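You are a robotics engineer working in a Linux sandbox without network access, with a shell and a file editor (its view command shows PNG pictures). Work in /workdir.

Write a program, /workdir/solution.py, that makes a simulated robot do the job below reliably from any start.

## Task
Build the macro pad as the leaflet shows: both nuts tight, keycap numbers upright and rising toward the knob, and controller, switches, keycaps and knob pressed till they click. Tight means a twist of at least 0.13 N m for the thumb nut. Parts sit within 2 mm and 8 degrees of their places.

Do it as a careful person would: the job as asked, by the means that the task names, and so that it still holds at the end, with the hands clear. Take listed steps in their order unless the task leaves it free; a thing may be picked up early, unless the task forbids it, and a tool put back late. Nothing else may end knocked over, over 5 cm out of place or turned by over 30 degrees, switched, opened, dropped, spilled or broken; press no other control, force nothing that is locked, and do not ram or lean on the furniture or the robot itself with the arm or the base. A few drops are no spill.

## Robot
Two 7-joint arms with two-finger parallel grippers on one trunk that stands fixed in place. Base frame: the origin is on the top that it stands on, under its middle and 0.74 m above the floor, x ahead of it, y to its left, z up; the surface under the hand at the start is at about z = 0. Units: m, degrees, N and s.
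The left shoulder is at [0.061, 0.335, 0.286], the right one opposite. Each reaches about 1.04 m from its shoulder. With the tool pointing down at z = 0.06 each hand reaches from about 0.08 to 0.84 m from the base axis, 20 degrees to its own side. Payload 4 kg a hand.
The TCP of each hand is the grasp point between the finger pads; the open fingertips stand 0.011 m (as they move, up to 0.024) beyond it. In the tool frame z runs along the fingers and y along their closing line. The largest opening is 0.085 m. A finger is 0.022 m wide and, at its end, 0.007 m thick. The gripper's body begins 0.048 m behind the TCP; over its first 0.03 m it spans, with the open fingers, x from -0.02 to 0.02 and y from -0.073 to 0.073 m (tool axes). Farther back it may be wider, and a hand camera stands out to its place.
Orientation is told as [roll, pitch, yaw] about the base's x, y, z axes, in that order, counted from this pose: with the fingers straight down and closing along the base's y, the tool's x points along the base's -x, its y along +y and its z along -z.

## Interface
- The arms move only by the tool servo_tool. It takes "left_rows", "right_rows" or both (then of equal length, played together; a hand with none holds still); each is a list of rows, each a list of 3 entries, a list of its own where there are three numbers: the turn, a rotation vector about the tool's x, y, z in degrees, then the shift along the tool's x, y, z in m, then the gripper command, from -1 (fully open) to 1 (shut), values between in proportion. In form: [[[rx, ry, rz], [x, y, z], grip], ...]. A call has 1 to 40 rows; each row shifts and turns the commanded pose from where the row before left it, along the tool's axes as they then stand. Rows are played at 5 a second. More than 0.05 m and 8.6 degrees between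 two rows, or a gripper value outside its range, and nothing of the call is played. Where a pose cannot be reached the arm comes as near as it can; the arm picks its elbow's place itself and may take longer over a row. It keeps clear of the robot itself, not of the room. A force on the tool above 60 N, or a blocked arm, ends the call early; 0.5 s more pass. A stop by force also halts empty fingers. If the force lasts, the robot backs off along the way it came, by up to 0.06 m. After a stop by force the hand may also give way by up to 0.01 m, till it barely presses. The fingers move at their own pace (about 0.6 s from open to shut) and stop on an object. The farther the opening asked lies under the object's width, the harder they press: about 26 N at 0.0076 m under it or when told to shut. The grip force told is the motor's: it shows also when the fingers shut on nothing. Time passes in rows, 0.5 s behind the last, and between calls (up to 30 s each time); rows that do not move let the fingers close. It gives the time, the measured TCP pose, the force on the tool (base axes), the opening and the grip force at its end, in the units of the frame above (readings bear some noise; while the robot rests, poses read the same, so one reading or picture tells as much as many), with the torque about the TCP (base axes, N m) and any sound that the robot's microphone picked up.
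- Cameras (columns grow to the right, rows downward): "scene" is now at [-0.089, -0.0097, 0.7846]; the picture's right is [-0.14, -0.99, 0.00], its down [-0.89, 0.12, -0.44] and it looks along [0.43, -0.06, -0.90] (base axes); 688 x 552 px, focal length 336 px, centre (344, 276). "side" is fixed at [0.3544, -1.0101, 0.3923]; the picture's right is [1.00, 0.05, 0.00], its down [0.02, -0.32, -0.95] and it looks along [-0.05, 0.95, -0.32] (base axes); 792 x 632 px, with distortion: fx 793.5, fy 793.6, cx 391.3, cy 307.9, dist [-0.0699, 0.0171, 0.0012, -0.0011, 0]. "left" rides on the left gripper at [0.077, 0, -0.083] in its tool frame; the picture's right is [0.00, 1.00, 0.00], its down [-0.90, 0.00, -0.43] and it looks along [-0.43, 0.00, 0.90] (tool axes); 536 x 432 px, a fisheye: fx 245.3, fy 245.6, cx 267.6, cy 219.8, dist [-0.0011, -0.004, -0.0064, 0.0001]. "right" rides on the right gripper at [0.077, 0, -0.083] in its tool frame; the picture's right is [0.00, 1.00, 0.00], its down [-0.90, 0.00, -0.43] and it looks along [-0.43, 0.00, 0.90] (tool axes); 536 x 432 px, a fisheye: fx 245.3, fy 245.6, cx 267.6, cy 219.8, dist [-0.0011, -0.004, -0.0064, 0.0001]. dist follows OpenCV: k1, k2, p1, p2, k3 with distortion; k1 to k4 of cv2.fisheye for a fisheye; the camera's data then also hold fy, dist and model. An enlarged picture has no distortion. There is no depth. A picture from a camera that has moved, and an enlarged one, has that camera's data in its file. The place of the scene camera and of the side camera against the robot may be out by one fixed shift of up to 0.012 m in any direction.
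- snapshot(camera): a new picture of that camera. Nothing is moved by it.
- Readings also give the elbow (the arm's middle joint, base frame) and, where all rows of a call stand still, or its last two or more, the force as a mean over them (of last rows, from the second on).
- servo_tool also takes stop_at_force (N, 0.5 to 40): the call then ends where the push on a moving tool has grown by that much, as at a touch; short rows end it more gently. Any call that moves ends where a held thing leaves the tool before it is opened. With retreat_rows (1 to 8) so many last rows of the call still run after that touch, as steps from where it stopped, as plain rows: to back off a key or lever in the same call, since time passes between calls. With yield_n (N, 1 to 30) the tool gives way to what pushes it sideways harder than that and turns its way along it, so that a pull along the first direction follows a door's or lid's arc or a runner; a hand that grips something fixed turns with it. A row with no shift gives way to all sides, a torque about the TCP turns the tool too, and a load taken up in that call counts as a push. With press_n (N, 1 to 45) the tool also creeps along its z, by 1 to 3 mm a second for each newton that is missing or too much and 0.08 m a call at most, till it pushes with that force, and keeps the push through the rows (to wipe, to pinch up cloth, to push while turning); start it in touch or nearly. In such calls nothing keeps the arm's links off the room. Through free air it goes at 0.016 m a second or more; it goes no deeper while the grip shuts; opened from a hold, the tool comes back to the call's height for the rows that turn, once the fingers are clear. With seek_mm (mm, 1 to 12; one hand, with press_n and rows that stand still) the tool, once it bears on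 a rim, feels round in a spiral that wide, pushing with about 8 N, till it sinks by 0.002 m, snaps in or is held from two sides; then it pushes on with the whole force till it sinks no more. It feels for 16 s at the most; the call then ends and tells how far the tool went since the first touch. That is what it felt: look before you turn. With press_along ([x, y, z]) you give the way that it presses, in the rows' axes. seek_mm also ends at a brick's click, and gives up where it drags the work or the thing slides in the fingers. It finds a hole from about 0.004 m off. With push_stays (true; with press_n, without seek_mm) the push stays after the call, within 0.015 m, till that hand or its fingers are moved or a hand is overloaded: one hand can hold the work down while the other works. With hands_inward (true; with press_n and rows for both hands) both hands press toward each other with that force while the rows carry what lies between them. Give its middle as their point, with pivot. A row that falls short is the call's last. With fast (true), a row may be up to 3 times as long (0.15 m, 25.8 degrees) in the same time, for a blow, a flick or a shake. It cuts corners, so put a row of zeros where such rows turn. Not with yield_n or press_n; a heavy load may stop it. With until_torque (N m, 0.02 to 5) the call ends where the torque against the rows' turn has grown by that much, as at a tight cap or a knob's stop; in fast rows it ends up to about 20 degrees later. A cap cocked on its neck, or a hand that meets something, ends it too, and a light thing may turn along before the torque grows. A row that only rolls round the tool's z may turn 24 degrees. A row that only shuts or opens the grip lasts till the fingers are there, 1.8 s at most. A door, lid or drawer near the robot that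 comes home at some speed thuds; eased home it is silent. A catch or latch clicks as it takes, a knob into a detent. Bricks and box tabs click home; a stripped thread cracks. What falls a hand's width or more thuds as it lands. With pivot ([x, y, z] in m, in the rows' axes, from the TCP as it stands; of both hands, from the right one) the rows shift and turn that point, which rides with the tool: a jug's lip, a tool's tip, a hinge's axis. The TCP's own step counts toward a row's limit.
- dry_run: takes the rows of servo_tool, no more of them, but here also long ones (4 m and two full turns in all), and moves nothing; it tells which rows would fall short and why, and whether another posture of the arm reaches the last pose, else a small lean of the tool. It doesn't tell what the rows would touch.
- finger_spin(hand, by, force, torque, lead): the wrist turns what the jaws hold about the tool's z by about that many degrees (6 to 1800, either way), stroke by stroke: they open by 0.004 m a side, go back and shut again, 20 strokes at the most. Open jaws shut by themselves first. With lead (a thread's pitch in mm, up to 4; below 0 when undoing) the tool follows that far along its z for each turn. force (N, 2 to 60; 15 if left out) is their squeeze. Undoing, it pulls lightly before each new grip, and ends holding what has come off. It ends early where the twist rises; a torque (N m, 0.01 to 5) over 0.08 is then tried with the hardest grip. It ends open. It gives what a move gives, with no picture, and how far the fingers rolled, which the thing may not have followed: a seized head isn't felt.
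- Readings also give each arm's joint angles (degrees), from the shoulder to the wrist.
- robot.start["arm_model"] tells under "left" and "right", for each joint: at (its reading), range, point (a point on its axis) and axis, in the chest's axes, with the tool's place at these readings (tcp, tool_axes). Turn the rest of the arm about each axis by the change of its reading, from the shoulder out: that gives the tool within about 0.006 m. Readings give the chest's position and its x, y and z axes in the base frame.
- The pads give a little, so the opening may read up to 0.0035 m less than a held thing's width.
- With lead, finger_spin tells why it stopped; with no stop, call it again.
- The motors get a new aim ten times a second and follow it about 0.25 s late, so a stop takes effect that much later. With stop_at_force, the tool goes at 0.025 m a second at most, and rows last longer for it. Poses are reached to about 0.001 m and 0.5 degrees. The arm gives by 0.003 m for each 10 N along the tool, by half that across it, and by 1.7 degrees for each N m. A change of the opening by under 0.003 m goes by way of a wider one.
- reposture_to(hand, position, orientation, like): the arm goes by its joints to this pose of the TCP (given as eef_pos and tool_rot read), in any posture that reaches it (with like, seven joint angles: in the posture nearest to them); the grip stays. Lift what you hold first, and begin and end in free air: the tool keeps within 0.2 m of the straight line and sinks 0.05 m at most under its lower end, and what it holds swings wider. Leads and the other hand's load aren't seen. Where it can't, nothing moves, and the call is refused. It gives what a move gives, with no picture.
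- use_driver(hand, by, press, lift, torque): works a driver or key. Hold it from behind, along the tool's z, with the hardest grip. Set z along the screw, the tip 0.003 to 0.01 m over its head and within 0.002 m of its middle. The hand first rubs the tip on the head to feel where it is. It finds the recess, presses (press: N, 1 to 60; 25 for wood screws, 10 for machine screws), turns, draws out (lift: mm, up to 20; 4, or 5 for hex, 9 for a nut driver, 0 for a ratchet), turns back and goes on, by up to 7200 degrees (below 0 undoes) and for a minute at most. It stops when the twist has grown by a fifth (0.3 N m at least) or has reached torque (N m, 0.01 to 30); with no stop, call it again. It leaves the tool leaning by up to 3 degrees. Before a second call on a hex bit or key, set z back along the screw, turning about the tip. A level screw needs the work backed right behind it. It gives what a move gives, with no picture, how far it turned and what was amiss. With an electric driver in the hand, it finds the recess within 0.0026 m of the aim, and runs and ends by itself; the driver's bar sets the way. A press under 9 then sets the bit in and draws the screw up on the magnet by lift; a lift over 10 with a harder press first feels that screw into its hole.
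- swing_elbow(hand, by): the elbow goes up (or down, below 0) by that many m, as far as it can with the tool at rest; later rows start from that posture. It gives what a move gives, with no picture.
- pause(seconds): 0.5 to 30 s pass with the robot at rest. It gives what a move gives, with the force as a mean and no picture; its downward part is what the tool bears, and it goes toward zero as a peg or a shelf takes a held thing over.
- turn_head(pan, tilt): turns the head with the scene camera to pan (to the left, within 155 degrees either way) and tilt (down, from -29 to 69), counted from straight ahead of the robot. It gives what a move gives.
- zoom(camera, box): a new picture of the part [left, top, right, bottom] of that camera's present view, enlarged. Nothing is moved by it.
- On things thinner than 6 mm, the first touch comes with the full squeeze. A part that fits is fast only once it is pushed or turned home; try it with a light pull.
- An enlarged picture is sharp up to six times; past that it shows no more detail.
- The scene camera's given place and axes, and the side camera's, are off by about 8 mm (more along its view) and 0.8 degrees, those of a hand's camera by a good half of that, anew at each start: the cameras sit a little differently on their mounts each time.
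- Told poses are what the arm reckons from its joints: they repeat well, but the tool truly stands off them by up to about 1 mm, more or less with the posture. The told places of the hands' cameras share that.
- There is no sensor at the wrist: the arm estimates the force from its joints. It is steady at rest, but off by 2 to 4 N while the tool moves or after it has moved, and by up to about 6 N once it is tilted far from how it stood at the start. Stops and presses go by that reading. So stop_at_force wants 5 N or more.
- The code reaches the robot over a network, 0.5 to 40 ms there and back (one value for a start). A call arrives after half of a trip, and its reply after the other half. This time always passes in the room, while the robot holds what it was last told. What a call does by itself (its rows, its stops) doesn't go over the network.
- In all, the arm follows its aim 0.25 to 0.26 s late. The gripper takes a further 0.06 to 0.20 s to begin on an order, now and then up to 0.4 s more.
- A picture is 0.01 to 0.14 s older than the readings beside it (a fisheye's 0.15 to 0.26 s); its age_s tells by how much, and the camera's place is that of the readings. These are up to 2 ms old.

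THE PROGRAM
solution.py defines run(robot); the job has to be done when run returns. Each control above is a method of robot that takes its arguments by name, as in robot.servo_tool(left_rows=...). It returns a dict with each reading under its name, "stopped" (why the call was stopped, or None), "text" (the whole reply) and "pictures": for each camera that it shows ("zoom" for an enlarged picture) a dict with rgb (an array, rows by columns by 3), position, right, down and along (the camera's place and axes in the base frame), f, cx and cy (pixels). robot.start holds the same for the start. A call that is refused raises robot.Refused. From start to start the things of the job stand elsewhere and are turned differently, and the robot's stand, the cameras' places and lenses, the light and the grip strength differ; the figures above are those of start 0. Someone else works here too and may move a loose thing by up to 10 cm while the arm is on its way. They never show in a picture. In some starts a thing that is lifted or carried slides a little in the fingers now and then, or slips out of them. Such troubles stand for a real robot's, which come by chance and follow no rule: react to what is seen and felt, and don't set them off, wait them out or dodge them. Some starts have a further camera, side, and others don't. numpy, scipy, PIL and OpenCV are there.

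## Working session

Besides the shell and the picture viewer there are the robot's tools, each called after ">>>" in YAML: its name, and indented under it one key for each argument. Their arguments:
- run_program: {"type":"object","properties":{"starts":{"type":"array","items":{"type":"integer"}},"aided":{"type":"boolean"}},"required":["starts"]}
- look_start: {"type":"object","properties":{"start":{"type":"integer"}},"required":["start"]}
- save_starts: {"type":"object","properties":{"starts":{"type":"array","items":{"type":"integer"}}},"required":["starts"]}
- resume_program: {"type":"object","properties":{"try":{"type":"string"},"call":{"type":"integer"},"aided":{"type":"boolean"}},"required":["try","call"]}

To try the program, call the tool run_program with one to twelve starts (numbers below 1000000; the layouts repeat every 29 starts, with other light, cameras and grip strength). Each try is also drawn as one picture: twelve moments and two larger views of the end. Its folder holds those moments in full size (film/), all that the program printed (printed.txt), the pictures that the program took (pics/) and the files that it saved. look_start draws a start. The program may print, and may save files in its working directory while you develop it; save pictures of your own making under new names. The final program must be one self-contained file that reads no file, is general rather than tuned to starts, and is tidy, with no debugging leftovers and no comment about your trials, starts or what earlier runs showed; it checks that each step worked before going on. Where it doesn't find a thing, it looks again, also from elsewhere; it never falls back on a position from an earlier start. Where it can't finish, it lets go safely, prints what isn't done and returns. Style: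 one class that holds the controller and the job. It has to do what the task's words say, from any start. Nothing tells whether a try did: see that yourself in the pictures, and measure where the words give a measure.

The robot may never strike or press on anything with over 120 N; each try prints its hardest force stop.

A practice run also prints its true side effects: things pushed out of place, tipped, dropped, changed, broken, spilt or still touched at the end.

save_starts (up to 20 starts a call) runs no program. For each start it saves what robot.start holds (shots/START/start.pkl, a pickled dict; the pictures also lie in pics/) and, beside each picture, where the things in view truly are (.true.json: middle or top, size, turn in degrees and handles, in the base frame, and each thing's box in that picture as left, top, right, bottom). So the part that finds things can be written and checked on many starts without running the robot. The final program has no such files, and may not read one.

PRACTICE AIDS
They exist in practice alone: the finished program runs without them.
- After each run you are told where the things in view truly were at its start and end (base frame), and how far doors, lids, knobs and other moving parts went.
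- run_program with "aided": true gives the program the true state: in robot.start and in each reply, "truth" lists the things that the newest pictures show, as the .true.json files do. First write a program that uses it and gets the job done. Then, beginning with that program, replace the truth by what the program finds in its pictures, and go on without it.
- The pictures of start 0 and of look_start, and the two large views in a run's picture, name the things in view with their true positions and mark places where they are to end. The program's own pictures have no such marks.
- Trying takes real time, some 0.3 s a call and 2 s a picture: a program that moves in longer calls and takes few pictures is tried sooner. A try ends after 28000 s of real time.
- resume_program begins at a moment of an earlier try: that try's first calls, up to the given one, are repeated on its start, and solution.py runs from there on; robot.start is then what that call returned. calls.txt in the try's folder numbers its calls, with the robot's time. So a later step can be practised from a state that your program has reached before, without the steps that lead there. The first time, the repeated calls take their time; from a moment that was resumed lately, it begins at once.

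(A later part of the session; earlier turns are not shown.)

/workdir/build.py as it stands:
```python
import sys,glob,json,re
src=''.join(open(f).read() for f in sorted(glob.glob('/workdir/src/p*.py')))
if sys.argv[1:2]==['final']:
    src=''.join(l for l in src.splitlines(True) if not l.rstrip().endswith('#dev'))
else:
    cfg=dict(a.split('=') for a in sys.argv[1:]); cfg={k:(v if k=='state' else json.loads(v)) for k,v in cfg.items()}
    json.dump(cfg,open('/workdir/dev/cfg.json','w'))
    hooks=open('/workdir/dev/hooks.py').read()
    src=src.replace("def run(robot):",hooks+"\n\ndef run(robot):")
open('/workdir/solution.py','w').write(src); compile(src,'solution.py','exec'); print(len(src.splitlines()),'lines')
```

```bash
cd /workdir; cat src/p0_head.py src/p4_arm.py
```

```text
"""Builds the macro pad: board, plate, nuts, controller, switches, keycaps and knob, in that order.

Every part is found by its colour, measured by fitting an edge model to hand camera pictures,
measured again in the fingers, and led to its seat by what the same camera sees of the seat.
Lengths are in m, but the shapes of the parts are written in mm.
"""
import functools
import itertools
from types import SimpleNamespace as Record

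import cv2
import numpy as np
from scipy.sparse.csgraph import dijkstra
from scipy.spatial.transform import Rotation

MM = 0.001
UP = np.array([0.0, 0.0, 1.0])
TABLE_LOW, TABLE_HIGH = (-0.12, -0.85), (0.9, 0.85)  # the stretch of the base frame's x and y that is searched


# ---------------------------------------------------------------- poses (4 x 4 matrices)

def shift(x=0.0, y=0.0, z=0.0):
    pose = np.eye(4)
    pose[:3, 3] = x, y, z
    return pose


def turn(axis, degrees):
    i, j = {"x": (1, 2), "y": (2, 0), "z": (0, 1)}[axis]
    c, s = np.cos(np.radians(degrees)), np.sin(np.radians(degrees))
    pose = np.eye(4)
    pose[i, i], pose[i, j], pose[j, i], pose[j, j] = c, -s, s, c
    return pose


def frame(axes, origin):
    pose = np.eye(4)
    pose[:3, :3], pose[:3, 3] = axes, origin
    return pose


def inverse(pose):
    return frame(pose[:3, :3].T, -pose[:3, :3].T @ pose[:3, 3])


def apply(pose, points):
    return np.asarray(points) @ pose[:3, :3].T + pose[:3, 3]


def moved(pose, step):
    """The pose shifted by step[:3] and turned about its own origin by the rotation vector step[3:]."""
    return frame(Rotation.from_rotvec(step[3:]).as_matrix() @ pose[:3, :3], pose[:3, 3] + step[:3])


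def difference(pose, other):
    """The step that takes `other` to `pose`."""
    return np.r_[pose[:3, 3] - other[:3, 3], Rotation.from_matrix(pose[:3, :3] @ other[:3, :3].T).as_rotvec()]


def raised(pose, height):
    return shift(z=height) @ pose


def distance(pose, other):
    return float(np.linalg.norm(pose[:3, 3] - other[:3, 3]))


def angle(pose, other):
    return float(np.degrees(np.arccos(np.clip((np.sum(pose[:3, :3] * other[:3, :3]) - 1) / 2, -1, 1))))


def tilt(pose):
    return float(np.degrees(np.arccos(np.clip(pose[2, 2], -1, 1))))


def heading(pose):
    return float(np.degrees(np.arctan2(pose[1, 0], pose[0, 0])))


def levelled(pose):
    """The pose laid flat on the table."""
    return shift(*pose[:2, 3]) @ turn("z", heading(pose))


def unit(vectors):
    return vectors / np.maximum(np.linalg.norm(vectors, axis=-1, keepdims=True), 1e-12)


# ---------------------------------------------------------------- the arms

HANDS = ("left", "right")
SIDE = {"left": 1, "right": -1}
UPPER_ARM, FOREARM, WRIST_TO_TCP = 0.4208, 0.3143, 0.3095
JOINT_SIGNS = {"left": np.array([-1, 1, 1, 1, 1, 1, 1]), "right": np.array([1, 1, -1, 1, -1, 1, -1])}
JOINT_LOW = np.array([-170, -120, -170, 14, -170, -112, -168])
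JOINT_HIGH = np.array([170, 120, 170, 141, 170, 112, 168])
POINTING_DOWN = turn("y", 180)
FULL_OPENING = 0.085
PARKED = np.array([0, -5, 0, 50, 0, 105, 90.0])
CAMERA = frame(np.array([[0, -0.9026, -0.4304], [1, 0, 0], [0, -0.4304, 0.9026]]), [0.077, 0, -0.083])
TRAVEL_HEIGHT = 0.09
ARM_GIVE = 0.3 * MM  # along the tool, for each N
SEARCH_PLACES = [(0.15, 0.48), (0.15, 0.18), (0.4, 0.45), (0.4, 0.15), (0.0, 0.5), (0.0, 0.16), (0.6, 0.42),
                 (0.15, -0.48), (0.15, -0.18), (0.4, -0.45), (0.4, -0.15), (0.0, -0.5), (0.0, -0.16), (0.6, -0.42)]


def other_hand(hand):
    return HANDS[hand == "left"]


def shoulder(hand):
    return np.array([0.06, 0.33 * SIDE[hand], 0.2858])


def skeleton(hand, joints):
    """Elbow, wrist and tool pose at these joint angles."""
    q = joints * JOINT_SIGNS[hand]
    elbow = shift(*shoulder(hand)) @ turn("z", q[0]) @ turn("y", q[1]) @ shift(z=UPPER_ARM)
    wrist = elbow @ turn("z", q[2]) @ turn("y", q[3]) @ shift(z=FOREARM)
    tool = wrist @ turn("z", q[4]) @ turn("y", q[5]) @ turn("z", q[6] + 180) @ shift(z=WRIST_TO_TCP)
    return elbow[:3, 3], wrist[:3, 3], tool


def ball_angles(axes, share):
    """Turns about z, y and z that give the axes: the way with the smaller turns, the last weighed by `share`."""
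    first = np.degrees(np.arctan2(axes[1, 2], axes[0, 2]))
    second = np.degrees(np.arccos(np.clip(axes[2, 2], -1, 1)))
    third = np.degrees(np.arctan2(axes[2, 1], -axes[2, 0]))
    if (1 - share) * abs(first) + share * abs(third) > 90:
        return first - np.copysign(180, first), -second, third - np.copysign(180, third)
    return first, second, third


def posture(hand, tool, swivel):
    """Joint angles for the tool pose, with the elbow swung inward by `swivel` degrees; None if out of range."""
    span = tool[:3, 3] - WRIST_TO_TCP * tool[:3, 2] - shoulder(hand)
    length = np.linalg.norm(span)
    bend = (length ** 2 - UPPER_ARM ** 2 - FOREARM ** 2) / (2 * UPPER_ARM * FOREARM)
    if abs(bend) >= 1:
        return None
    bend = np.degrees(np.arccos(bend))
    lift = np.degrees(np.arccos((length ** 2 + UPPER_ARM ** 2 - FOREARM ** 2) / (2 * length * UPPER_ARM)))
    upper = (turn("z", np.degrees(np.arctan2(span[1], span[0]))) @ turn("y", np.degrees(np.arccos(span[2] / length)))
             @ turn("z", swivel * SIDE[hand]) @ turn("y", -lift))
    rest = inverse(upper @ turn("y", bend)) @ tool @ turn("z", 180)
    joints = np.r_[ball_angles(upper, 0.5), bend, ball_angles(rest, 0.0)] * JOINT_SIGNS[hand]
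    return joints if (joints > JOINT_LOW).all() and (joints < JOINT_HIGH).all() else None


def follow(hand, joints, step):
    """The joint angles after a small step of the tool, which the arm shares out with the least motion."""
    tool = skeleton(hand, joints)[2]
    slopes = np.array([difference(skeleton(hand, joints + change)[2], tool) for change in 0.1 * np.eye(7)]).T / 0.1
    return joints + np.linalg.pinv(slopes) @ step


def robot_solids():
    """The mast with its foot and bracket, and the arms' fixed columns."""
    return [solid(None, ring(49, sides=12), 0, 45), solid(None, ring(40, sides=12), 45, 300),
            block(0, 0.067, -0.015, 0.015, 0.115, 0.089),
            solid(None, ring(25, (-20, 0), 8), 110, 850, ring(70, (-150, 0), 8))] + [
        solid(None, ring(48, shoulder(hand)[:2] / MM, 12), 0, 340) for hand in HANDS]


def hand_balls(opening):
    """Balls (x, y, z, radius) in the tool's frame that fill the hand; the first four are the fingertips."""
    tip, balls = finger_reach(opening), []
    for side in (-1, 1):
        balls[:0] = [(x, side * (opening / 2 + 0.005), tip - 0.008, 0.008) for x in (-0.005, 0.005)]
        balls += [(0, side * (opening / 2 + 0.014), -0.022, 0.016), (0, side * (0.043 + 0.1 * opening), -0.052, 0.021),
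                  (0.045, side * 0.025, -0.17, 0.024)]
    return np.array(balls + [(0, 0, -0.06, 0.025), (0, 0, -0.105, 0.038), (0, 0, -0.145, 0.044), (0, 0, -0.195, 0.044),
                             (0, 0, -0.25, 0.044), (0.083, 0, -0.098, 0.018), (0.055, 0, -0.115, 0.012)])


def arm_balls(hand, joints):
    """Balls in the base frame that fill the arm from the shoulder to the wrist; the first three are by its column."""
    elbow, wrist, _ = skeleton(hand, joints)
    upper, lower = np.linspace(shoulder(hand), elbow, 6), np.linspace(elbow, wrist, 5)[1:]
    return np.vstack([np.c_[upper, np.full(6, 0.062)], np.c_[lower, np.full(4, 0.058)]])


def parked_balls(hand):
    """Balls in the base frame that fill the parked arm with its hand."""
    balls = hand_balls(FULL_OPENING)
    return np.vstack([arm_balls(hand, PARKED), np.c_[apply(skeleton(hand, PARKED)[2], balls[:, :3]), balls[:, 3]]])


PARKED_BALLS = {hand: parked_balls(hand) for hand in HANDS}
PAD_BULK = edge_model([block(-0.126, 0.126, -0.022, 0.022, 0.036)], 1000)


def upright_tool(place, yaw, lean=0.0):
    """The tool pointing down at a place, its camera toward `yaw`; a lean above zero lifts the camera."""
    return shift(*place) @ turn("z", yaw + 180) @ POINTING_DOWN @ turn("y", lean)


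def square_holds(part, pose):
    """Where the pads may lie flat on the part: the closing line's heading, the width, and points of the faces."""
    for pair, along in itertools.product(part.sides, np.arange(-60, 61, 15) * MM if part.long else [0]):
        face = pose @ shift(pair.x) @ turn("z", pair.across) @ shift(y=along)
        slope, length = abs(face[2, 0]), min(pair.half_length, 0.011)
        if slope <= part.slope and abs(along) <= pair.half_length:
            band = apply(face, [(0, y, z) for y in np.linspace(-length, length, 7) for z in np.linspace(*part.band, 5)])
            sink = slope * pair.width / 2 * part.long
            yield Record(heading=heading(face), width=pair.width, centre=band.mean(0), band=band - UP * sink, sink=sink,
                         cost=7.5 * abs(along) + 6 * slope * part.long + 0.5 * (pair.x > 0))


def skewed_holds(part, pose):
    """Holds on a small part from every side, for where its faces cannot be got at."""
    corners, middle = apply(pose, part.model.corners), apply(pose, part.middle)
    for by in range(0, 180, 20):
        line = turn("z", by)[:3, 0]
        span = (corners - middle) @ line
        band = middle + np.array(list(itertools.product((-4, 0, 4), repeat=3))) * MM
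        yield Record(heading=by, width=np.ptp(span), centre=middle + line * (span.min() + span.max()) / 2,
                     band=band, sink=0, cost=40 * np.ptp(span) - 0.6)


def grasps(part, pose, holds, floor, for_seat):
    """Ways to grip the part where it lies, each with the tool's pose, its lean and how much of the faces it covers."""
    across, deep = np.meshgrid([0] if part.long else np.arange(-8, 8.1, 2), np.arange(-12, 16.1, 0.4), indexing="ij")
    offsets = np.stack([across, np.zeros_like(across), deep], -1) * MM
    for hold, facing in itertools.product(holds, (-90, 90)):
        tip, yaw = finger_reach(hold.width), hold.heading + facing
        level = upright_tool(hold.centre, yaw)
        own = np.degrees(np.arctan2(-pose[:3, 2] @ level[:3, 0], -pose[:3, 2] @ level[:3, 2]))
        slants = [0] if part.long else (0, 10, -10, 20, -20, 31, -31, 42, -42)
        leans = own + np.array(slants) if for_seat else [own * part.long, 15, -15, 30, -25, -33, 45, 55]
        for lean in (lean for lean in leans if -36 <= lean <= 58):
            start = upright_tool(hold.centre, yaw, lean) @ shift(z=-tip)
            corners = apply(start, offsets[..., None, :] + [(-0.011, 0, tip), (0.011, 0, tip)])
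            free = (corners[..., 2].min(-1) > floor + 0.7 * MM) & (deep < 6.1 + 4 * part.long + hold.sink / MM)
            if for_seat or part.long:
                free &= apply(inverse(pose), corners)[..., 2].min(-1) > part.lowest - hold.sink
            inside = apply(inverse(start), hold.band) - offsets[..., None, :]
            bite = np.minimum(0.011 - np.abs(inside[..., 0]), tip - inside[..., 2])
            covers = np.clip(bite / (3 * MM), 0, 1).mean(-1) * free
            for i, j in enumerate(np.argmax(covers + 0.001 * free * deep, axis=1)):
                if covers[i, j] > part.firm:
                    yield Record(tool=start @ shift(*offsets[i, j]), width=hold.width, lean=lean, slant=lean - own,
                                 kind=(round(yaw), round(lean)),  #dev
                                 cover=covers[i, j], offset=abs(across[i, j]), cost=hold.cost,
                                 waist=apply(inverse(pose), hold.centre))


def putting_leans(load):
    """The tool's leans for laying a held part down, each after how badly it would then land; the best first."""
    part, leans = load.part, np.arange(-36, 59, 2)
    ups = np.c_[np.sin(np.radians(leans)), 0 * leans, -np.cos(np.radians(leans))]
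    tilts = np.degrees(np.arccos(np.clip(ups @ load.pose[:3, 2], -1, 1)))
    falls = (apply(load.pose, part.model.corners) @ ups.T).min(0) - (fingertips(load.width) @ ups.T).min(0)
    off = np.abs(tilts - np.clip(tilts, *part.calm)) + 0.1 * np.abs(tilts - part.calm[0])
    return sorted(zip(off + 0.02 * np.abs(leans) + 2.5 * np.maximum(falls, 0) / MM, leans))


def fit_in_fingers(load, tool, views):
    """The pose of a held part. It may have slid, swung or rocked, and the fingers give a little to either side."""
    part, pivot = load.part, shift(*apply(load.pose, load.waist))
    leeway = (5, 1.5, 4, 4, 6, 1) if part.long else (3, 1.5, 3, 5, 10, 2)
    near = np.multiply(leeway, (0.4, 0.7, 0.2, 0.5, 0.4, 1))
    rocks = (0, 0.7 * part.taper, -0.7 * part.taper) if part.taper else (0,)
    rocked = [shift(y=aside * MM) @ turn("x", by) @ inverse(pivot) @ load.pose
              for aside, by in itertools.product((0, -1.4, 1.4), rocks)]
    best = max((fit(part.model, tool @ pivot @ pose, views, near, reaches, tool[:3, :3])
                for pose, reaches in zip(rocked + rocked[:1], [(6, 4, 2, 1.3)] * len(rocked) + [(12, 8, 5, 3, 2, 1.3)])),
               key=lambda pose: support(part.model, pose, views))
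    if match(part.model, best, views) < max(0.55, 0.85 * load.clear):
        slides, swings = (range(-24, 25, 4), range(-33, 34, 3)) if part.long else (range(-8, 9, 2), range(-48, 49, 12))
        starts = [tool @ shift(x * MM, 0, z * MM) @ pivot @ turn("y", by) @ pose
                  for x, by, z, pose in itertools.product(slides, swings, (-3, 0, 3, 6), rocked[:1 if part.long else 9])]
        other = search(part.model, starts, views, leeway, 4, tool[:3, :3])
        if support(part.model, other, views) > 1.15 * max(support(part.model, best, views), 5):
            return other
    return best


def turns_left(pose, seat):
    """By how many degrees a nut can surely still be turned, but at least a short stroke."""
    return max((pose[2, 3] - seat[2, 3] - 0.4 * MM) / PITCH * 360, 57)


def crowding(part, pose, tool, opening, view):
    """The share of the fingers' room that the view shows taken up by something other than the part."""
    tip = finger_reach(opening)
    points = apply(tool, [(x, side * (opening / 2 + y * MM), tip - z * MM) for side in (-1, 1)
                          for x in np.linspace(-0.012, 0.012, 7) for y, z in ((0, 0), (4, 0), (8, 0), (15, 8))])
    back = inverse(pose)
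    points = points[~hidden(part.model, apply(back, points + 2 * (points - view.pose[:3, 3]) * 0.2),
                            apply(back, view.pose[:3, 3]))]
    if not len(points):
        return 0.0
    pixels = project(view, points)[None]
    tints, sharp = sample(view.tint, pixels)[0], sample(view.sharpness, pixels)[0] > 0.06
    coloured = (unlike(tints, "wood") > 0.55) & (unlike(tints, "brown") > 0.5)
    wooden = (sharp | (unlike(tints, "wood") > 0.55)) * (0.4 if apply(tool, (0, 0, tip))[2] > 0.007 else 1.0)
    return float(np.maximum(coloured, wooden).sum() / 56)
```

```bash
cd /workdir; ls runs | sed 's/_start/ /' | awk '{a[$1]=a[$1]" "$2} END{for(k in a) print k": "a[k]}' | sort | tail -25; df -h /workdir | tail -1; du -sh runs
```

```text
013:  2 4
014:  2
015:  2
016:  2
017:  2
018:  2
019:  2
020:  2
021:  2
022:  2
023:  2
024:  0 1
025:  0 1 13 16 5 8
026:  1
027:  0 1 12 13 16 5
028:  0 1 10 12 13 16 19 2 3 5 6 8
029:  10 11 12 13 14 15 17 18 4 7 8 9
030:  18
031:  4
032:  29 32 33 34 35 39 40 42 45 46 47 48
036:  106
037:  100 105 106 116 118 119 126 133 62 64 74 92
038:  105 116 117 118 119 133 62 64 74 92 95 99
039:  10 15 17 18 58 61 69 70 71 72 8 9
040:  58
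/dev/vda        252G   21G   61G  26% /
19G	runs
```

```bash
cd /workdir; python3 build.py; cat dev/cfg.json
```

```text
2086 lines
{}
```

>>> run_program:
  starts: [145,146,147,148,149,150,151,152,158,159,161,164]

```text
start 145: the program ran to its end; ended at 1709 s after 1161 calls; force stops 0; side effects: none; picture: runs/041_start145/film.png
truly, at the start (base frame, m): macro pad base middle [0.133, -0.042, 0.017], turned -107.0 degrees; circuit board middle [0.299, -0.033, 0.018], turned 73.0 degrees; switch plate middle [0.359, -0.217, 0.014], turned -86.0 degrees; thumb nut middle [0.386, -0.333, 0.006], turned 161.0 degrees; thumb nut middle [0.488, -0.302, 0.006], turned -116.0 degrees; blue controller middle [0.43, 0.23, 0.006], turned 130.0 degrees; key switch middle [0.247, 0.158, 0.008], turned 179.0 degrees; key switch middle [0.056, 0.197, 0.008], turned -34.0 degrees; key switch middle [0.548, 0.287, 0.008], turned 10.0 degrees; key switch middle [0.229, 0.236, 0.02], turned 126.0 degrees; key switch middle [0.179, 0.16, 0.008], turned -19.0 degrees; key switch middle [0.219, 0.118, 0.008], turned 138.0 degrees; red keycap middle [0.287, -0.187, 0.006], turned -81.0 degrees; orange keycap middle [0.211, -0.36, 0.006], turned -110.0 degrees; yellow keycap middle [0.227, -0.217, 0.006], turned -123.0 degrees; green keycap middle [0.355, -0.106, 0.006], turned 79.0 degrees
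truly, at the end (base frame, m): macro pad base middle [0.138, -0.044, 0.017], turned -109.0 degrees; circuit board middle [0.137, -0.044, 0.029], turned -109.0 degrees; switch plate middle [0.138, -0.044, 0.022], turned -109.0 degrees; thumb nut middle [0.167, 0.026, 0.03], turned -146.0 degrees; thumb nut middle [0.118, -0.117, 0.03], turned -168.0 degrees; blue controller middle [0.174, 0.062, 0.026], turned -109.0 degrees; key switch middle [0.148, 0.003, 0.026], turned -109.0 degrees; key switch middle [0.121, -0.089, 0.026], turned -109.0 degrees; key switch middle [0.132, -0.072, 0.026], turned -109.0 degrees; key switch middle [0.141, -0.055, 0.026], turned -109.0 degrees; key switch middle [0.146, -0.017, 0.026], turned 72.0 degrees; key switch middle [0.144, -0.036, 0.026], turned -110.0 degrees; red keycap middle [0.148, 0.003, 0.037], turned -109.0 degrees; orange keycap middle [0.146, -0.017, 0.037], turned -108.0 degrees; yellow keycap middle [0.144, -0.036, 0.037], turned -109.0 degrees; green keycap middle [0.141, -0.055, 0.037], turned -109.0 degrees
The macro pad is built.

start 146: the program ran to its end; ended at 1588 s after 1093 calls; force stops 0; side effects: none; picture: runs/041_start146/film.png
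truly, at the start (base frame, m): macro pad base middle [0.292, -0.004, 0.017], turned -84.0 degrees; circuit board middle [0.199, 0.134, 0.011], turned 88.0 degrees; switch plate middle [0.403, -0.092, 0.014], turned -103.0 degrees; thumb nut middle [0.282, -0.173, 0.006], turned -90.0 degrees; thumb nut middle [0.403, -0.266, 0.006], turned 112.0 degrees; blue controller middle [0.266, 0.374, 0.006], turned 22.0 degrees; key switch middle [0.435, 0.047, 0.008], turned 34.0 degrees; key switch middle [0.197, -0.128, 0.008], turned -54.0 degrees; key switch middle [0.347, 0.228, 0.02], turned -16.0 degrees; key switch middle [0.355, 0.411, 0.008], turned -17.0 degrees; key switch middle [0.165, -0.053, 0.008], turned 132.0 degrees; key switch middle [0.462, 0.307, 0.008], turned -46.0 degrees; red keycap middle [0.218, -0.22, 0.006], turned -86.0 degrees; orange keycap middle [0.275, -0.291, 0.006], turned -87.0 degrees; yellow keycap middle [0.425, -0.227, 0.006], turned -85.0 degrees; green keycap middle [0.258, -0.343, 0.006], turned 92.0 degrees
truly, at the end (base frame, m): macro pad base middle [0.293, -0.004, 0.017], turned -86.0 degrees; circuit board middle [0.292, -0.004, 0.029], turned -86.0 degrees; switch plate middle [0.292, -0.004, 0.022], turned -86.0 degrees; thumb nut middle [0.293, 0.072, 0.03], turned -144.0 degrees; thumb nut middle [0.303, -0.079, 0.03], turned 103.0 degrees; blue controller middle [0.285, 0.108, 0.026], turned -86.0 degrees; key switch middle [0.297, -0.032, 0.026], turned -86.0 degrees; key switch middle [0.295, 0.006, 0.026], turned -86.0 degrees; key switch middle [0.299, -0.013, 0.026], turned 3.0 degrees; key switch middle [0.283, 0.043, 0.026], turned -87.0 degrees; key switch middle [0.293, -0.051, 0.026], turned -87.0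 degrees; key switch middle [0.289, 0.025, 0.026], turned -86.0 degrees; red keycap middle [0.283, 0.043, 0.037], turned -86.0 degrees; orange keycap middle [0.289, 0.025, 0.037], turned -87.0 degrees; yellow keycap middle [0.295, 0.006, 0.037], turned -87.0 degrees; green keycap middle [0.299, -0.013, 0.037], turned -87.0 degrees
The macro pad is built.

start 147: the program ran to its end; ended at 1628 s after 1154 calls; force stops 0; side effects: none; picture: runs/041_start147/film.png
truly, at the start (base frame, m): macro pad base middle [0.269, -0.031, 0.017], turned -89.0 degrees; circuit board middle [0.39, 0.079, 0.023], turned -90.0 degrees; switch plate middle [0.353, -0.165, 0.014], turned -90.0 degrees; thumb nut middle [0.38, -0.402, 0.006], turned 149.0 degrees; thumb nut middle [0.094, -0.075, 0.006], turned -163.0 degrees; blue controller middle [0.203, 0.372, 0.006], turned -133.0 degrees; key switch middle [0.131, -0.124, 0.008], turned -101.0 degrees; key switch middle [0.2, 0.103, 0.008], turned 51.0 degrees; key switch middle [0.352, 0.229, 0.008], turned 49.0 degrees; key switch middle [0.162, 0.139, 0.008], turned 2.0 degrees; key switch middle [0.169, -0.035, 0.008], turned 113.0 degrees; key switch middle [0.199, 0.051, 0.008], turned 45.0 degrees; red keycap middle [0.326, -0.303, 0.006], turned -67.0 degrees; orange keycap middle [0.385, -0.305, 0.006], turned 6.0 degrees; yellow keycap middle [0.193, -0.358, 0.006], turned -113.0 degrees; green keycap middle [0.463, -0.342, 0.006], turned -71.0 degrees
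truly, at the end (base frame, m): macro pad base middle [0.268, -0.032, 0.017], turned -88.0 degrees; circuit board middle [0.268, -0.032, 0.029], turned -88.0 degrees; switch plate middle [0.268, -0.032, 0.022], turned -88.0 degrees; thumb nut middle [0.276, -0.107, 0.03], turned 134.0 degrees; thumb nut middle [0.27, 0.045, 0.03], turned 157.0 degrees; blue controller middle [0.264, 0.08, 0.026], turned -88.0 degrees; key switch middle [0.27, -0.022, 0.026], turned -88.0 degrees; key switch middle [0.272, -0.06, 0.026], turned 93.0 degrees; key switch middle [0.268, -0.08, 0.026], turned -88.0 degrees; key switch middle [0.26, 0.015, 0.026], turned -87.0 degrees; key switch middle [0.264, -0.003, 0.026], turned -88.0 degrees; key switch middle [0.274, -0.041, 0.026], turned 92.0 degrees; red keycap middle [0.26, 0.015, 0.037], turned -87.0 degrees; orange keycap middle [0.264, -0.003, 0.037], turned -88.0 degrees; yellow keycap middle [0.27, -0.022, 0.037], turned -87.0 degrees; green keycap middle [0.274, -0.041, 0.037], turned -87.0 degrees
The macro pad is built.

start 148: the program ran to its end; ended at 1149 s after 715 calls; force stops 9, the hardest at 83 N; side effects: none; picture: runs/041_start148/film.png
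truly, at the start (base frame, m): macro pad base middle [0.247, -0.039, 0.017], turned -87.0 degrees; circuit board middle [0.358, 0.11, 0.023], turned -75.0 degrees; switch plate middle [0.375, -0.168, 0.014], turned -94.0 degrees; thumb nut middle [0.206, -0.484, 0.006], turned 141.0 degrees; thumb nut middle [0.163, -0.345, 0.006], turned -38.0 degrees; blue controller middle [0.082, 0.076, 0.006], turned -63.0 degrees; key switch middle [0.178, -0.06, 0.008], turned 117.0 degrees; key switch middle [0.123, 0.258, 0.008], turned -22.0 degrees; key switch middle [0.216, 0.303, 0.008], turned 102.0 degrees; key switch middle [0.437, 0.255, 0.008], turned 80.0 degrees; key switch middle [0.498, 0.288, 0.008], turned -175.0 degrees; key switch middle [0.069, 0.157, 0.008], turned -90.0 degrees; red keycap middle [0.342, -0.291, 0.006], turned -92.0 degrees; orange keycap middle [0.153, -0.301, 0.006], turned 31.0 degrees; yellow keycap middle [0.232, -0.37, 0.006], turned -112.0 degrees; green keycap middle [0.315, -0.085, 0.006], turned 169.0 degrees
truly, at the end (base frame, m): macro pad base middle [0.248, -0.039, 0.017], turned -87.0 degrees; circuit board middle [0.248, -0.039, 0.029], turned -87.0 degrees; switch plate middle [0.248, -0.038, 0.022], turned -87.0 degrees; thumb nut middle [0.257, -0.115, 0.03], turned 121.0 degrees; thumb nut middle [0.249, 0.037, 0.03], turned -80.0 degrees; blue controller middle [0.243, 0.073, 0.026], turned -87.0 degrees; key switch middle [0.178, -0.06, 0.008], turned 117.0 degrees; key switch middle [0.244, -0.01, 0.026], turned 93.0 degrees; key switch middle [0.239, 0.009, 0.026], turned 94.0 degrees; key switch middle [0.46, 0.306, 0.008], turned 47.0 degrees; key switch middle [0.498, 0.288, 0.008], turned -175.0 degrees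; key switch middle [0.069, 0.157, 0.008], turned -90.0 degrees; red keycap middle [0.342, -0.291, 0.006], turned -92.0 degrees; orange keycap middle [0.153, -0.301, 0.006], turned 31.0 degrees; yellow keycap middle [0.232, -0.37, 0.006], turned -112.0 degrees; green keycap middle [0.315, -0.085, 0.006], turned 169.0 degrees
Cannot go on: neither hand reaches the place.
Not fitted: switch, switch, switch, switch, keycap F1, keycap F2, keycap F3, keycap F4, keycap F5, keycap F6, knob.

start 149: the program ran to its end; ended at 1801 s after 1163 calls; force stops 0; side effects: none; picture: runs/041_start149/film.png
truly, at the start (base frame, m): macro pad base middle [0.311, 0.078, 0.017], turned -84.0 degrees; circuit board middle [0.423, 0.23, 0.023], turned -95.0 degrees; switch plate middle [0.403, -0.015, 0.014], turned -90.0 degrees; thumb nut middle [0.431, -0.327, 0.006], turned -47.0 degrees; thumb nut middle [0.357, -0.214, 0.006], turned -105.0 degrees; blue controller middle [0.13, 0.469, 0.006], turned -57.0 degrees; key switch middle [0.293, 0.514, 0.008], turned 117.0 degrees; key switch middle [0.325, 0.476, 0.008], turned 28.0 degrees; key switch middle [0.325, 0.246, 0.008], turned 78.0 degrees; key switch middle [0.182, 0.062, 0.008], turned -13.0 degrees; key switch middle [0.157, 0.235, 0.008], turned -52.0 degrees; key switch middle [0.223, 0.35, 0.008], turned -40.0 degrees; red keycap middle [0.196, -0.064, 0.006], turned -104.0 degrees; orange keycap middle [0.411, -0.168, 0.006], turned 138.0 degrees; yellow keycap middle [0.222, -0.156, 0.006], turned -68.0 degrees; green keycap middle [0.24, 0.191, 0.006], turned -109.0 degrees
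truly, at the end (base frame, m): macro pad base middle [0.308, 0.077, 0.017], turned -88.0 degrees; circuit board middle [0.308, 0.077, 0.029], turned -88.0 degrees; switch plate middle [0.308, 0.077, 0.022], turned -88.0 degrees; thumb nut middle [0.316, 0.001, 0.03], turned -29.0 degrees; thumb nut middle [0.31, 0.153, 0.03], turned -161.0 degrees; blue controller middle [0.304, 0.188, 0.026], turned -88.0 degrees; key switch middle [0.3, 0.124, 0.026], turned 93.0 degrees; key switch middle [0.312, 0.049, 0.026], turned -87.0 degrees; key switch middle [0.305, 0.105, 0.026], turned 92.0 degrees; key switch middle [0.308, 0.029, 0.026], turned -87.0 degrees; key switch middle [0.314, 0.068, 0.026], turned -88.0 degrees; key switch middle [0.31, 0.087, 0.026], turned -88.0 degrees; red keycap middle [0.3, 0.124, 0.037], turned -88.0 degrees; orange keycap middle [0.305, 0.105, 0.037], turned -88.0 degrees; yellow keycap middle [0.31, 0.087, 0.037], turned -88.0 degrees; green keycap middle [0.314, 0.068, 0.037], turned -86.0 degrees
The macro pad is built.

start 150: the program ran to its end; ended at 1469 s after 1027 calls; force stops 0; side effects: none; picture: runs/041_start150/film.png
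truly, at the start (base frame, m): macro pad base middle [0.296, -0.065, 0.017], turned -92.0 degrees; circuit board middle [0.462, 0.265, 0.013], turned 0.0 degrees; switch plate middle [0.404, -0.138, 0.014], turned -77.0 degrees; thumb nut middle [0.193, -0.375, 0.006], turned 20.0 degrees; thumb nut middle [0.204, -0.271, 0.006], turned 117.0 degrees; blue controller middle [0.523, 0.35, 0.006], turned 48.0 degrees; key switch middle [0.123, 0.069, 0.008], turned -47.0 degrees; key switch middle [0.089, 0.115, 0.008], turned -133.0 degrees; key switch middle [0.226, 0.014, 0.008], turned 162.0 degrees; key switch middle [0.406, -0.023, 0.008], turned 170.0 degrees; key switch middle [0.473, 0.31, 0.008], turned 47.0 degrees; key switch middle [0.133, -0.057, 0.008], turned 50.0 degrees; red keycap middle [0.445, -0.277, 0.006], turned -72.0 degrees; orange keycap middle [0.363, -0.265, 0.006], turned 162.0 degrees; yellow keycap middle [0.45, -0.356, 0.006], turned -121.0 degrees; green keycap middle [0.395, -0.415, 0.006], turned -179.0 degrees
truly, at the end (base frame, m): macro pad base middle [0.285, -0.058, 0.017], turned -91.0 degrees; circuit board middle [0.285, -0.057, 0.029], turned -91.0 degrees; switch plate middle [0.285, -0.058, 0.022], turned -91.0 degrees; thumb nut middle [0.289, -0.134, 0.03], turned -12.0 degrees; thumb nut middle [0.291, 0.018, 0.03], turned 139.0 degrees; blue controller middle [0.287, 0.055, 0.026], turned -91.0 degrees; key switch middle [0.288, -0.049, 0.026], turned -91.0 degrees; key switch middle [0.288, -0.087, 0.026], turned 89.0 degrees; key switch middle [0.284, -0.03, 0.026], turned 89.0 degrees; key switch middle [0.28, -0.01, 0.026], turned 89.0 degrees; key switch middle [0.283, -0.106, 0.026], turned -90.0 degrees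; key switch middle [0.291, -0.068, 0.026], turned 89.0 degrees; red keycap middle [0.28, -0.01, 0.037], turned -91.0 degrees; orange keycap middle [0.284, -0.03, 0.037], turned -91.0 degrees; yellow keycap middle [0.288, -0.049, 0.037], turned -90.0 degrees; green keycap middle [0.291, -0.068, 0.037], turned -90.0 degrees
The macro pad is built.

start 151: the program ran to its end; ended at 1727 s after 1202 calls; force stops 0; side effects: none; picture: runs/041_start151/film.png
truly, at the start (base frame, m): macro pad base middle [0.281, 0.083, 0.017], turned -91.0 degrees; circuit board middle [0.434, 0.241, 0.023], turned -77.0 degrees; switch plate middle [0.444, -0.025, 0.014], turned -112.0 degrees; thumb nut middle [0.374, -0.257, 0.006], turned 56.0 degrees; thumb nut middle [0.489, -0.22, 0.006], turned 46.0 degrees; blue controller middle [0.172, 0.264, 0.006], turned -119.0 degrees; key switch middle [0.546, 0.395, 0.008], turned -14.0 degrees; key switch middle [0.332, 0.374, 0.02], turned -121.0 degrees; key switch middle [0.319, 0.283, 0.008], turned 37.0 degrees; key switch middle [0.222, 0.164, 0.008], turned -144.0 degrees; key switch middle [0.222, 0.3, 0.008], turned -30.0 degrees; key switch middle [0.341, 0.511, 0.008], turned 168.0 degrees; red keycap middle [0.283, -0.188, 0.006], turned -86.0 degrees; orange keycap middle [0.237, -0.18, 0.006], turned 51.0 degrees; yellow keycap middle [0.35, -0.203, 0.006], turned -105.0 degrees; green keycap middle [0.513, -0.274, 0.006], turned -32.0 degrees
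truly, at the end (base frame, m): macro pad base middle [0.275, 0.083, 0.017], turned -91.0 degrees; circuit board middle [0.275, 0.083, 0.029], turned -90.0 degrees; switch plate middle [0.275, 0.083, 0.022], turned -90.0 degrees; thumb nut middle [0.281, 0.159, 0.03], turned 31.0 degrees; thumb nut middle [0.279, 0.007, 0.03], turned 63.0 degrees; blue controller middle [0.276, 0.195, 0.026], turned -90.0 degrees; key switch middle [0.278, 0.092, 0.026], turned -91.0 degrees; key switch middle [0.278, 0.054, 0.026], turned -90.0 degrees; key switch middle [0.273, 0.035, 0.026], turned 178.0 degrees; key switch middle [0.281, 0.073, 0.026], turned -91.0 degrees; key switch middle [0.273, 0.111, 0.026], turned -91.0 degrees; key switch middle [0.269, 0.13, 0.026], turned 90.0 degrees; red keycap middle [0.269, 0.13, 0.037], turned -90.0 degrees; orange keycap middle [0.273, 0.111, 0.037], turned -91.0 degrees; yellow keycap middle [0.278, 0.092, 0.037], turned -90.0 degrees; green keycap middle [0.281, 0.073, 0.037], turned -90.0 degrees
The macro pad is built.

start 152: the program ran to its end; ended at 1610 s after 1165 calls; force stops 0; side effects: none; picture: runs/041_start152/film.png
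truly, at the start (base frame, m): macro pad base middle [0.188, -0.049, 0.017], turned 70.0 degrees; circuit board middle [0.429, 0.028, 0.023], turned -99.0 degrees; switch plate middle [0.404, -0.23, 0.014], turned -86.0 degrees; thumb nut middle [0.465, -0.129, 0.006], turned 177.0 degrees; thumb nut middle [0.335, -0.238, 0.006], turned -110.0 degrees; blue controller middle [0.458, 0.195, 0.006], turned -7.0 degrees; key switch middle [0.325, 0.172, 0.02], turned 103.0 degrees; key switch middle [0.383, 0.195, 0.008], turned -28.0 degrees; key switch middle [0.254, 0.289, 0.008], turned -121.0 degrees; key switch middle [0.323, 0.027, 0.008], turned 66.0 degrees; key switch middle [0.494, 0.23, 0.008], turned -8.0 degrees; key switch middle [0.124, 0.112, 0.008], turned 44.0 degrees; red keycap middle [0.222, -0.349, 0.006], turned -86.0 degrees; orange keycap middle [0.288, -0.5, 0.006], turned 137.0 degrees; yellow keycap middle [0.35, -0.418, 0.006], turned -53.0 degrees; green keycap middle [0.298, -0.063, 0.006], turned -84.0 degrees
truly, at the end (base frame, m): macro pad base middle [0.187, -0.046, 0.017], turned 70.0 degrees; circuit board middle [0.188, -0.045, 0.029], turned 70.0 degrees; switch plate middle [0.187, -0.045, 0.022], turned 70.0 degrees; thumb nut middle [0.208, 0.028, 0.03], turned 124.0 degrees; thumb nut middle [0.157, -0.115, 0.03], turned 149.0 degrees; blue controller middle [0.15, -0.15, 0.026], turned 70.0 degrees; key switch middle [0.205, -0.001, 0.026], turned 70.0 degrees; key switch middle [0.18, -0.073, 0.026], turned 70.0 degrees; key switch middle [0.177, -0.092, 0.026], turned 71.0 degrees; key switch middle [0.185, -0.034, 0.026], turned 71.0 degrees; key switch middle [0.194, -0.017, 0.026], turned 71.0 degrees; red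 keycap middle [0.177, -0.092, 0.037], turned 72.0 degrees; orange keycap middle [0.18, -0.073, 0.037], turned 71.0 degrees; yellow keycap middle [0.181, -0.053, 0.037], turned 71.0 degrees; green keycap middle [0.185, -0.034, 0.037], turned 71.0 degrees; blue keycap middle [0.194, -0.017, 0.037], turned 70.0 degrees
The macro pad is built.

start 158: the program ran to its end; ended at 1630 s after 1130 calls; force stops 0; side effects: none; picture: runs/041_start158/film.png
truly, at the start (base frame, m): macro pad base middle [0.246, 0.064, 0.017], turned 88.0 degrees; circuit board middle [0.421, 0.305, 0.021], turned 93.0 degrees; switch plate middle [0.388, 0.01, 0.014], turned -92.0 degrees; thumb nut middle [0.48, -0.173, 0.006], turned -11.0 degrees; thumb nut middle [0.329, -0.305, 0.006], turned -60.0 degrees; blue controller middle [0.355, 0.535, 0.006], turned -78.0 degrees; key switch middle [0.183, 0.177, 0.008], turned 119.0 degrees; key switch middle [0.484, 0.342, 0.008], turned 95.0 degrees; key switch middle [0.197, 0.274, 0.008], turned 48.0 degrees; key switch middle [0.323, 0.176, 0.008], turned -117.0 degrees; key switch middle [0.186, 0.394, 0.008], turned 56.0 degrees; key switch middle [0.518, 0.419, 0.008], turned 89.0 degrees; red keycap middle [0.425, -0.15, 0.006], turned -106.0 degrees; orange keycap middle [0.162, 0.028, 0.006], turned 54.0 degrees; yellow keycap middle [0.266, -0.216, 0.006], turned -90.0 degrees; green keycap middle [0.288, -0.308, 0.006], turned 47.0 degrees
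truly, at the end (base frame, m): macro pad base middle [0.244, 0.064, 0.017], turned 90.0 degrees; circuit board middle [0.244, 0.064, 0.029], turned 90.0 degrees; switch plate middle [0.244, 0.064, 0.022], turned 89.0 degrees; thumb nut middle [0.239, 0.14, 0.03], turned -38.0 degrees; thumb nut middle [0.238, -0.012, 0.03], turned -148.0 degrees; blue controller middle [0.243, -0.048, 0.026], turned 89.0 degrees; key switch middle [0.246, 0.035, 0.026], turned 90.0 degrees; key switch middle [0.241, 0.054, 0.026], turned 89.0 degrees; key switch middle [0.241, 0.093, 0.026], turned 88.0 degrees; key switch middle [0.25, 0.016, 0.026], turned -90.0 degrees; key switch middle [0.246, 0.112, 0.026], turned 89.0 degrees; key switch middle [0.238, 0.074, 0.026], turned 88.0 degrees; red keycap middle [0.25, 0.016, 0.037], turned 88.0 degrees; orange keycap middle [0.246, 0.035, 0.037], turned 90.0 degrees; yellow keycap middle [0.241, 0.054, 0.037], turned 90.0 degrees; green keycap middle [0.238, 0.074, 0.037], turned 90.0 degrees
The macro pad is built.

start 159: the program ran to its end; ended at 1786 s after 1190 calls; force stops 0; side effects: none; picture: runs/041_start159/film.png
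truly, at the start (base frame, m): macro pad base middle [0.264, 0.093, 0.017], turned -94.0 degrees; circuit board middle [0.353, 0.215, 0.023], turned -90.0 degrees; switch plate middle [0.38, -0.087, 0.014], turned -103.0 degrees; thumb nut middle [0.366, -0.288, 0.006], turned 59.0 degrees; thumb nut middle [0.02, -0.149, 0.006], turned -129.0 degrees; blue controller middle [0.384, 0.464, 0.006], turned -172.0 degrees; key switch middle [0.197, 0.07, 0.008], turned -158.0 degrees; key switch middle [0.456, 0.332, 0.008], turned 46.0 degrees; key switch middle [0.244, 0.347, 0.017], turned 116.0 degrees; key switch middle [0.386, 0.027, 0.008], turned 131.0 degrees; key switch middle [0.181, 0.384, 0.008], turned 153.0 degrees; key switch middle [0.287, -0.082, 0.008], turned 70.0 degrees; red keycap middle [0.185, -0.232, 0.006], turned -96.0 degrees; orange keycap middle [0.159, -0.297, 0.006], turned -53.0 degrees; yellow keycap middle [0.187, -0.151, 0.006], turned -64.0 degrees; green keycap middle [0.229, -0.108, 0.006], turned 124.0 degrees
truly, at the end (base frame, m): macro pad base middle [0.261, 0.092, 0.017], turned -93.0 degrees; circuit board middle [0.261, 0.092, 0.029], turned -94.0 degrees; switch plate middle [0.261, 0.092, 0.022], turned -93.0 degrees; thumb nut middle [0.27, 0.168, 0.03], turned -25.0 degrees; thumb nut middle [0.261, 0.016, 0.03], turned -139.0 degrees; blue controller middle [0.268, 0.204, 0.026], turned -94.0 degrees; key switch middle [0.261, 0.12, 0.026], turned 87.0 degrees; key switch middle [0.256, 0.044, 0.026], turned 86.0 degrees; key switch middle [0.262, 0.063, 0.026], turned 177.0 degrees; key switch middle [0.258, 0.139, 0.026], turned 86.0 degrees; key switch middle [0.267, 0.082, 0.026], turned 86.0 degrees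; key switch middle [0.265, 0.101, 0.026], turned -95.0 degrees; red keycap middle [0.258, 0.139, 0.037], turned -93.0 degrees; orange keycap middle [0.261, 0.12, 0.037], turned -92.0 degrees; yellow keycap middle [0.265, 0.101, 0.037], turned -93.0 degrees; green keycap middle [0.267, 0.082, 0.037], turned -94.0 degrees
The macro pad is built.

start 161: the program ran to its end; ended at 1919 s after 1289 calls; force stops 0; side effects: none; picture: runs/041_start161/film.png
truly, at the start (base frame, m): macro pad base middle [0.202, 0.21, 0.017], turned 171.0 degrees; circuit board middle [0.381, 0.343, 0.023], turned -92.0 degrees; switch plate middle [0.411, 0.036, 0.014], turned -103.0 degrees; thumb nut middle [0.438, -0.21, 0.006], turned 88.0 degrees; thumb nut middle [0.144, 0.095, 0.006], turned -19.0 degrees; blue controller middle [0.483, 0.387, 0.006], turned -169.0 degrees; key switch middle [0.2, 0.395, 0.008], turned 8.0 degrees; key switch middle [0.491, 0.314, 0.008], turned -179.0 degrees; key switch middle [0.259, 0.116, 0.008], turned -69.0 degrees; key switch middle [0.322, 0.514, 0.008], turned -135.0 degrees; key switch middle [0.142, 0.369, 0.008], turned -138.0 degrees; key switch middle [0.22, 0.286, 0.008], turned 6.0 degrees; red keycap middle [0.418, -0.131, 0.006], turned -105.0 degrees; orange keycap middle [0.293, -0.237, 0.006], turned -110.0 degrees; yellow keycap middle [0.21, -0.221, 0.006], turned -64.0 degrees; green keycap middle [0.251, -0.025, 0.006], turned -114.0 degrees
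truly, at the end (base frame, m): macro pad base middle [0.199, 0.204, 0.017], turned 168.0 degrees; circuit board middle [0.199, 0.204, 0.029], turned 168.0 degrees; switch plate middle [0.199, 0.205, 0.022], turned 168.0 degrees; thumb nut middle [0.123, 0.216, 0.03], turned 144.0 degrees; thumb nut middle [0.272, 0.183, 0.03], turned -116.0 degrees; blue controller middle [0.308, 0.18, 0.026], turned 168.0 degrees; key switch middle [0.208, 0.2, 0.026], turned -13.0 degrees; key switch middle [0.247, 0.2, 0.026], turned -12.0 degrees; key switch middle [0.17, 0.208, 0.026], turned -12.0 degrees; key switch middle [0.227, 0.2, 0.026], turned -13.0 degrees; key switch middle [0.153, 0.217, 0.026], turned 167.0 degrees; key switch middle [0.188, 0.201, 0.026], turned -13.0 degrees; red keycap middle [0.247, 0.2, 0.037], turned 167.0 degrees; orange keycap middle [0.227, 0.2, 0.037], turned 167.0 degrees; yellow keycap middle [0.208, 0.2, 0.037], turned 168.0 degrees; green keycap middle [0.188, 0.201, 0.037], turned 168.0 degrees
The macro pad is built.

start 164: the program ran to its end; ended at 1572 s after 1035 calls; force stops 0; side effects: none; picture: runs/041_start164/film.png
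truly, at the start (base frame, m): macro pad base middle [0.309, 0.012, 0.017], turned -86.0 degrees; circuit board middle [0.396, 0.161, 0.023], turned -88.0 degrees; switch plate middle [0.431, -0.087, 0.014], turned -87.0 degrees; thumb nut middle [0.211, -0.09, 0.006], turned 62.0 degrees; thumb nut middle [0.493, -0.244, 0.006], turned -168.0 degrees; blue controller middle [0.145, 0.378, 0.006], turned -17.0 degrees; key switch middle [0.507, 0.462, 0.008], turned -69.0 degrees; key switch middle [0.191, 0.071, 0.008], turned -77.0 degrees; key switch middle [0.491, 0.302, 0.008], turned -104.0 degrees; key switch middle [0.319, 0.29, 0.007], turned -53.0 degrees; key switch middle [0.243, 0.103, 0.008], turned -112.0 degrees; key switch middle [0.464, 0.125, 0.008], turned 103.0 degrees; red keycap middle [0.36, -0.276, 0.006], turned -120.0 degrees; orange keycap middle [0.139, -0.023, 0.006], turned 73.0 degrees; yellow keycap middle [0.417, -0.21, 0.006], turned -61.0 degrees; green keycap middle [0.432, -0.382, 0.006], turned -155.0 degrees
truly, at the end (base frame, m): macro pad base middle [0.303, 0.006, 0.017], turned -91.0 degrees; circuit board middle [0.303, 0.006, 0.029], turned -91.0 degrees; switch plate middle [0.304, 0.006, 0.022], turned -91.0 degrees; thumb nut middle [0.31, 0.082, 0.03], turned 72.0 degrees; thumb nut middle [0.307, -0.07, 0.03], turned -163.0 degrees; blue controller middle [0.306, 0.118, 0.026], turned -91.0 degrees; key switch middle [0.307, 0.015, 0.026], turned 89.0 degrees; key switch middle [0.301, -0.042, 0.026], turned -91.0 degrees; key switch middle [0.302, 0.034, 0.026], turned -91.0 degrees; key switch middle [0.309, -0.004, 0.026], turned -1.0 degrees; key switch middle [0.306, -0.023, 0.026], turned -91.0 degrees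; key switch middle [0.299, 0.054, 0.026], turned 89.0 degrees; red keycap middle [0.299, 0.054, 0.037], turned -91.0 degrees; orange keycap middle [0.302, 0.034, 0.037], turned -91.0 degrees; yellow keycap middle [0.307, 0.015, 0.037], turned -92.0 degrees; green keycap middle [0.309, -0.004, 0.037], turned -91.0 degrees
The macro pad is built.
```

```bash
cd /workdir; python3 dev/audit.py 041 | cut -c1-220; grep -n "=====" runs/041_start148/log.txt | tail -4
```

```text
041_start145 real r2561 n 18 0@21:g2 3@277:g2 7@579:g3 9@691:popg2 16@1079:h1.38
041_start146 real r2319 n 18 0@21:slip1g3 9@631:g3 10@700:popg3
041_start147 real r2389 n 18 5@446:poph1.48 8@603:popg2 9@728:pop 10@791:poph1.51
041_start148 real r1870 n 7 2@107:g2 3@279:g2BFP
041_start149 real r2628 n 18 6@545:h1.33 10@737:h1.31 11@778:h1.73
041_start150 real r2251 n 18 0@21:g2
041_start151 real r2512 n 18 0@21:slip1g3 2@153:slip1g2 5@505:h1.36 6@549:h1.58 7@608:slip1g3 10@781:slip1g3 11@872:h1.35 13@951:h1.59 14@1009:slip1g2
041_start152 real r2301 n 18 3@268:g2 6@513:pop 7@585:popg2 15@961:g3O 16@1062:h1.67
041_start158 real r2366 n 18 5@453:slip1g4 8@647:g2 10@767:g2 12@866:h1.38
041_start159 real r2599 n 18 5@461:g2 6@516:pop 8@619:pop 10@729:slip1g3 12@867:g5PTD
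041_start161 real r2645 n 18 0@22:slip1g2 7@712:g2 10@868:g2P
041_start164 real r2514 n 18 8@592:g2 13@810:g2
247:c508 t700 r903 ===== 4 controller
275:c581 t884 r1406 ===== 5 switch
295:c621 t932 r1474 ===== 6 switch
315:c666 t996 r1570 ===== 7 switch
```

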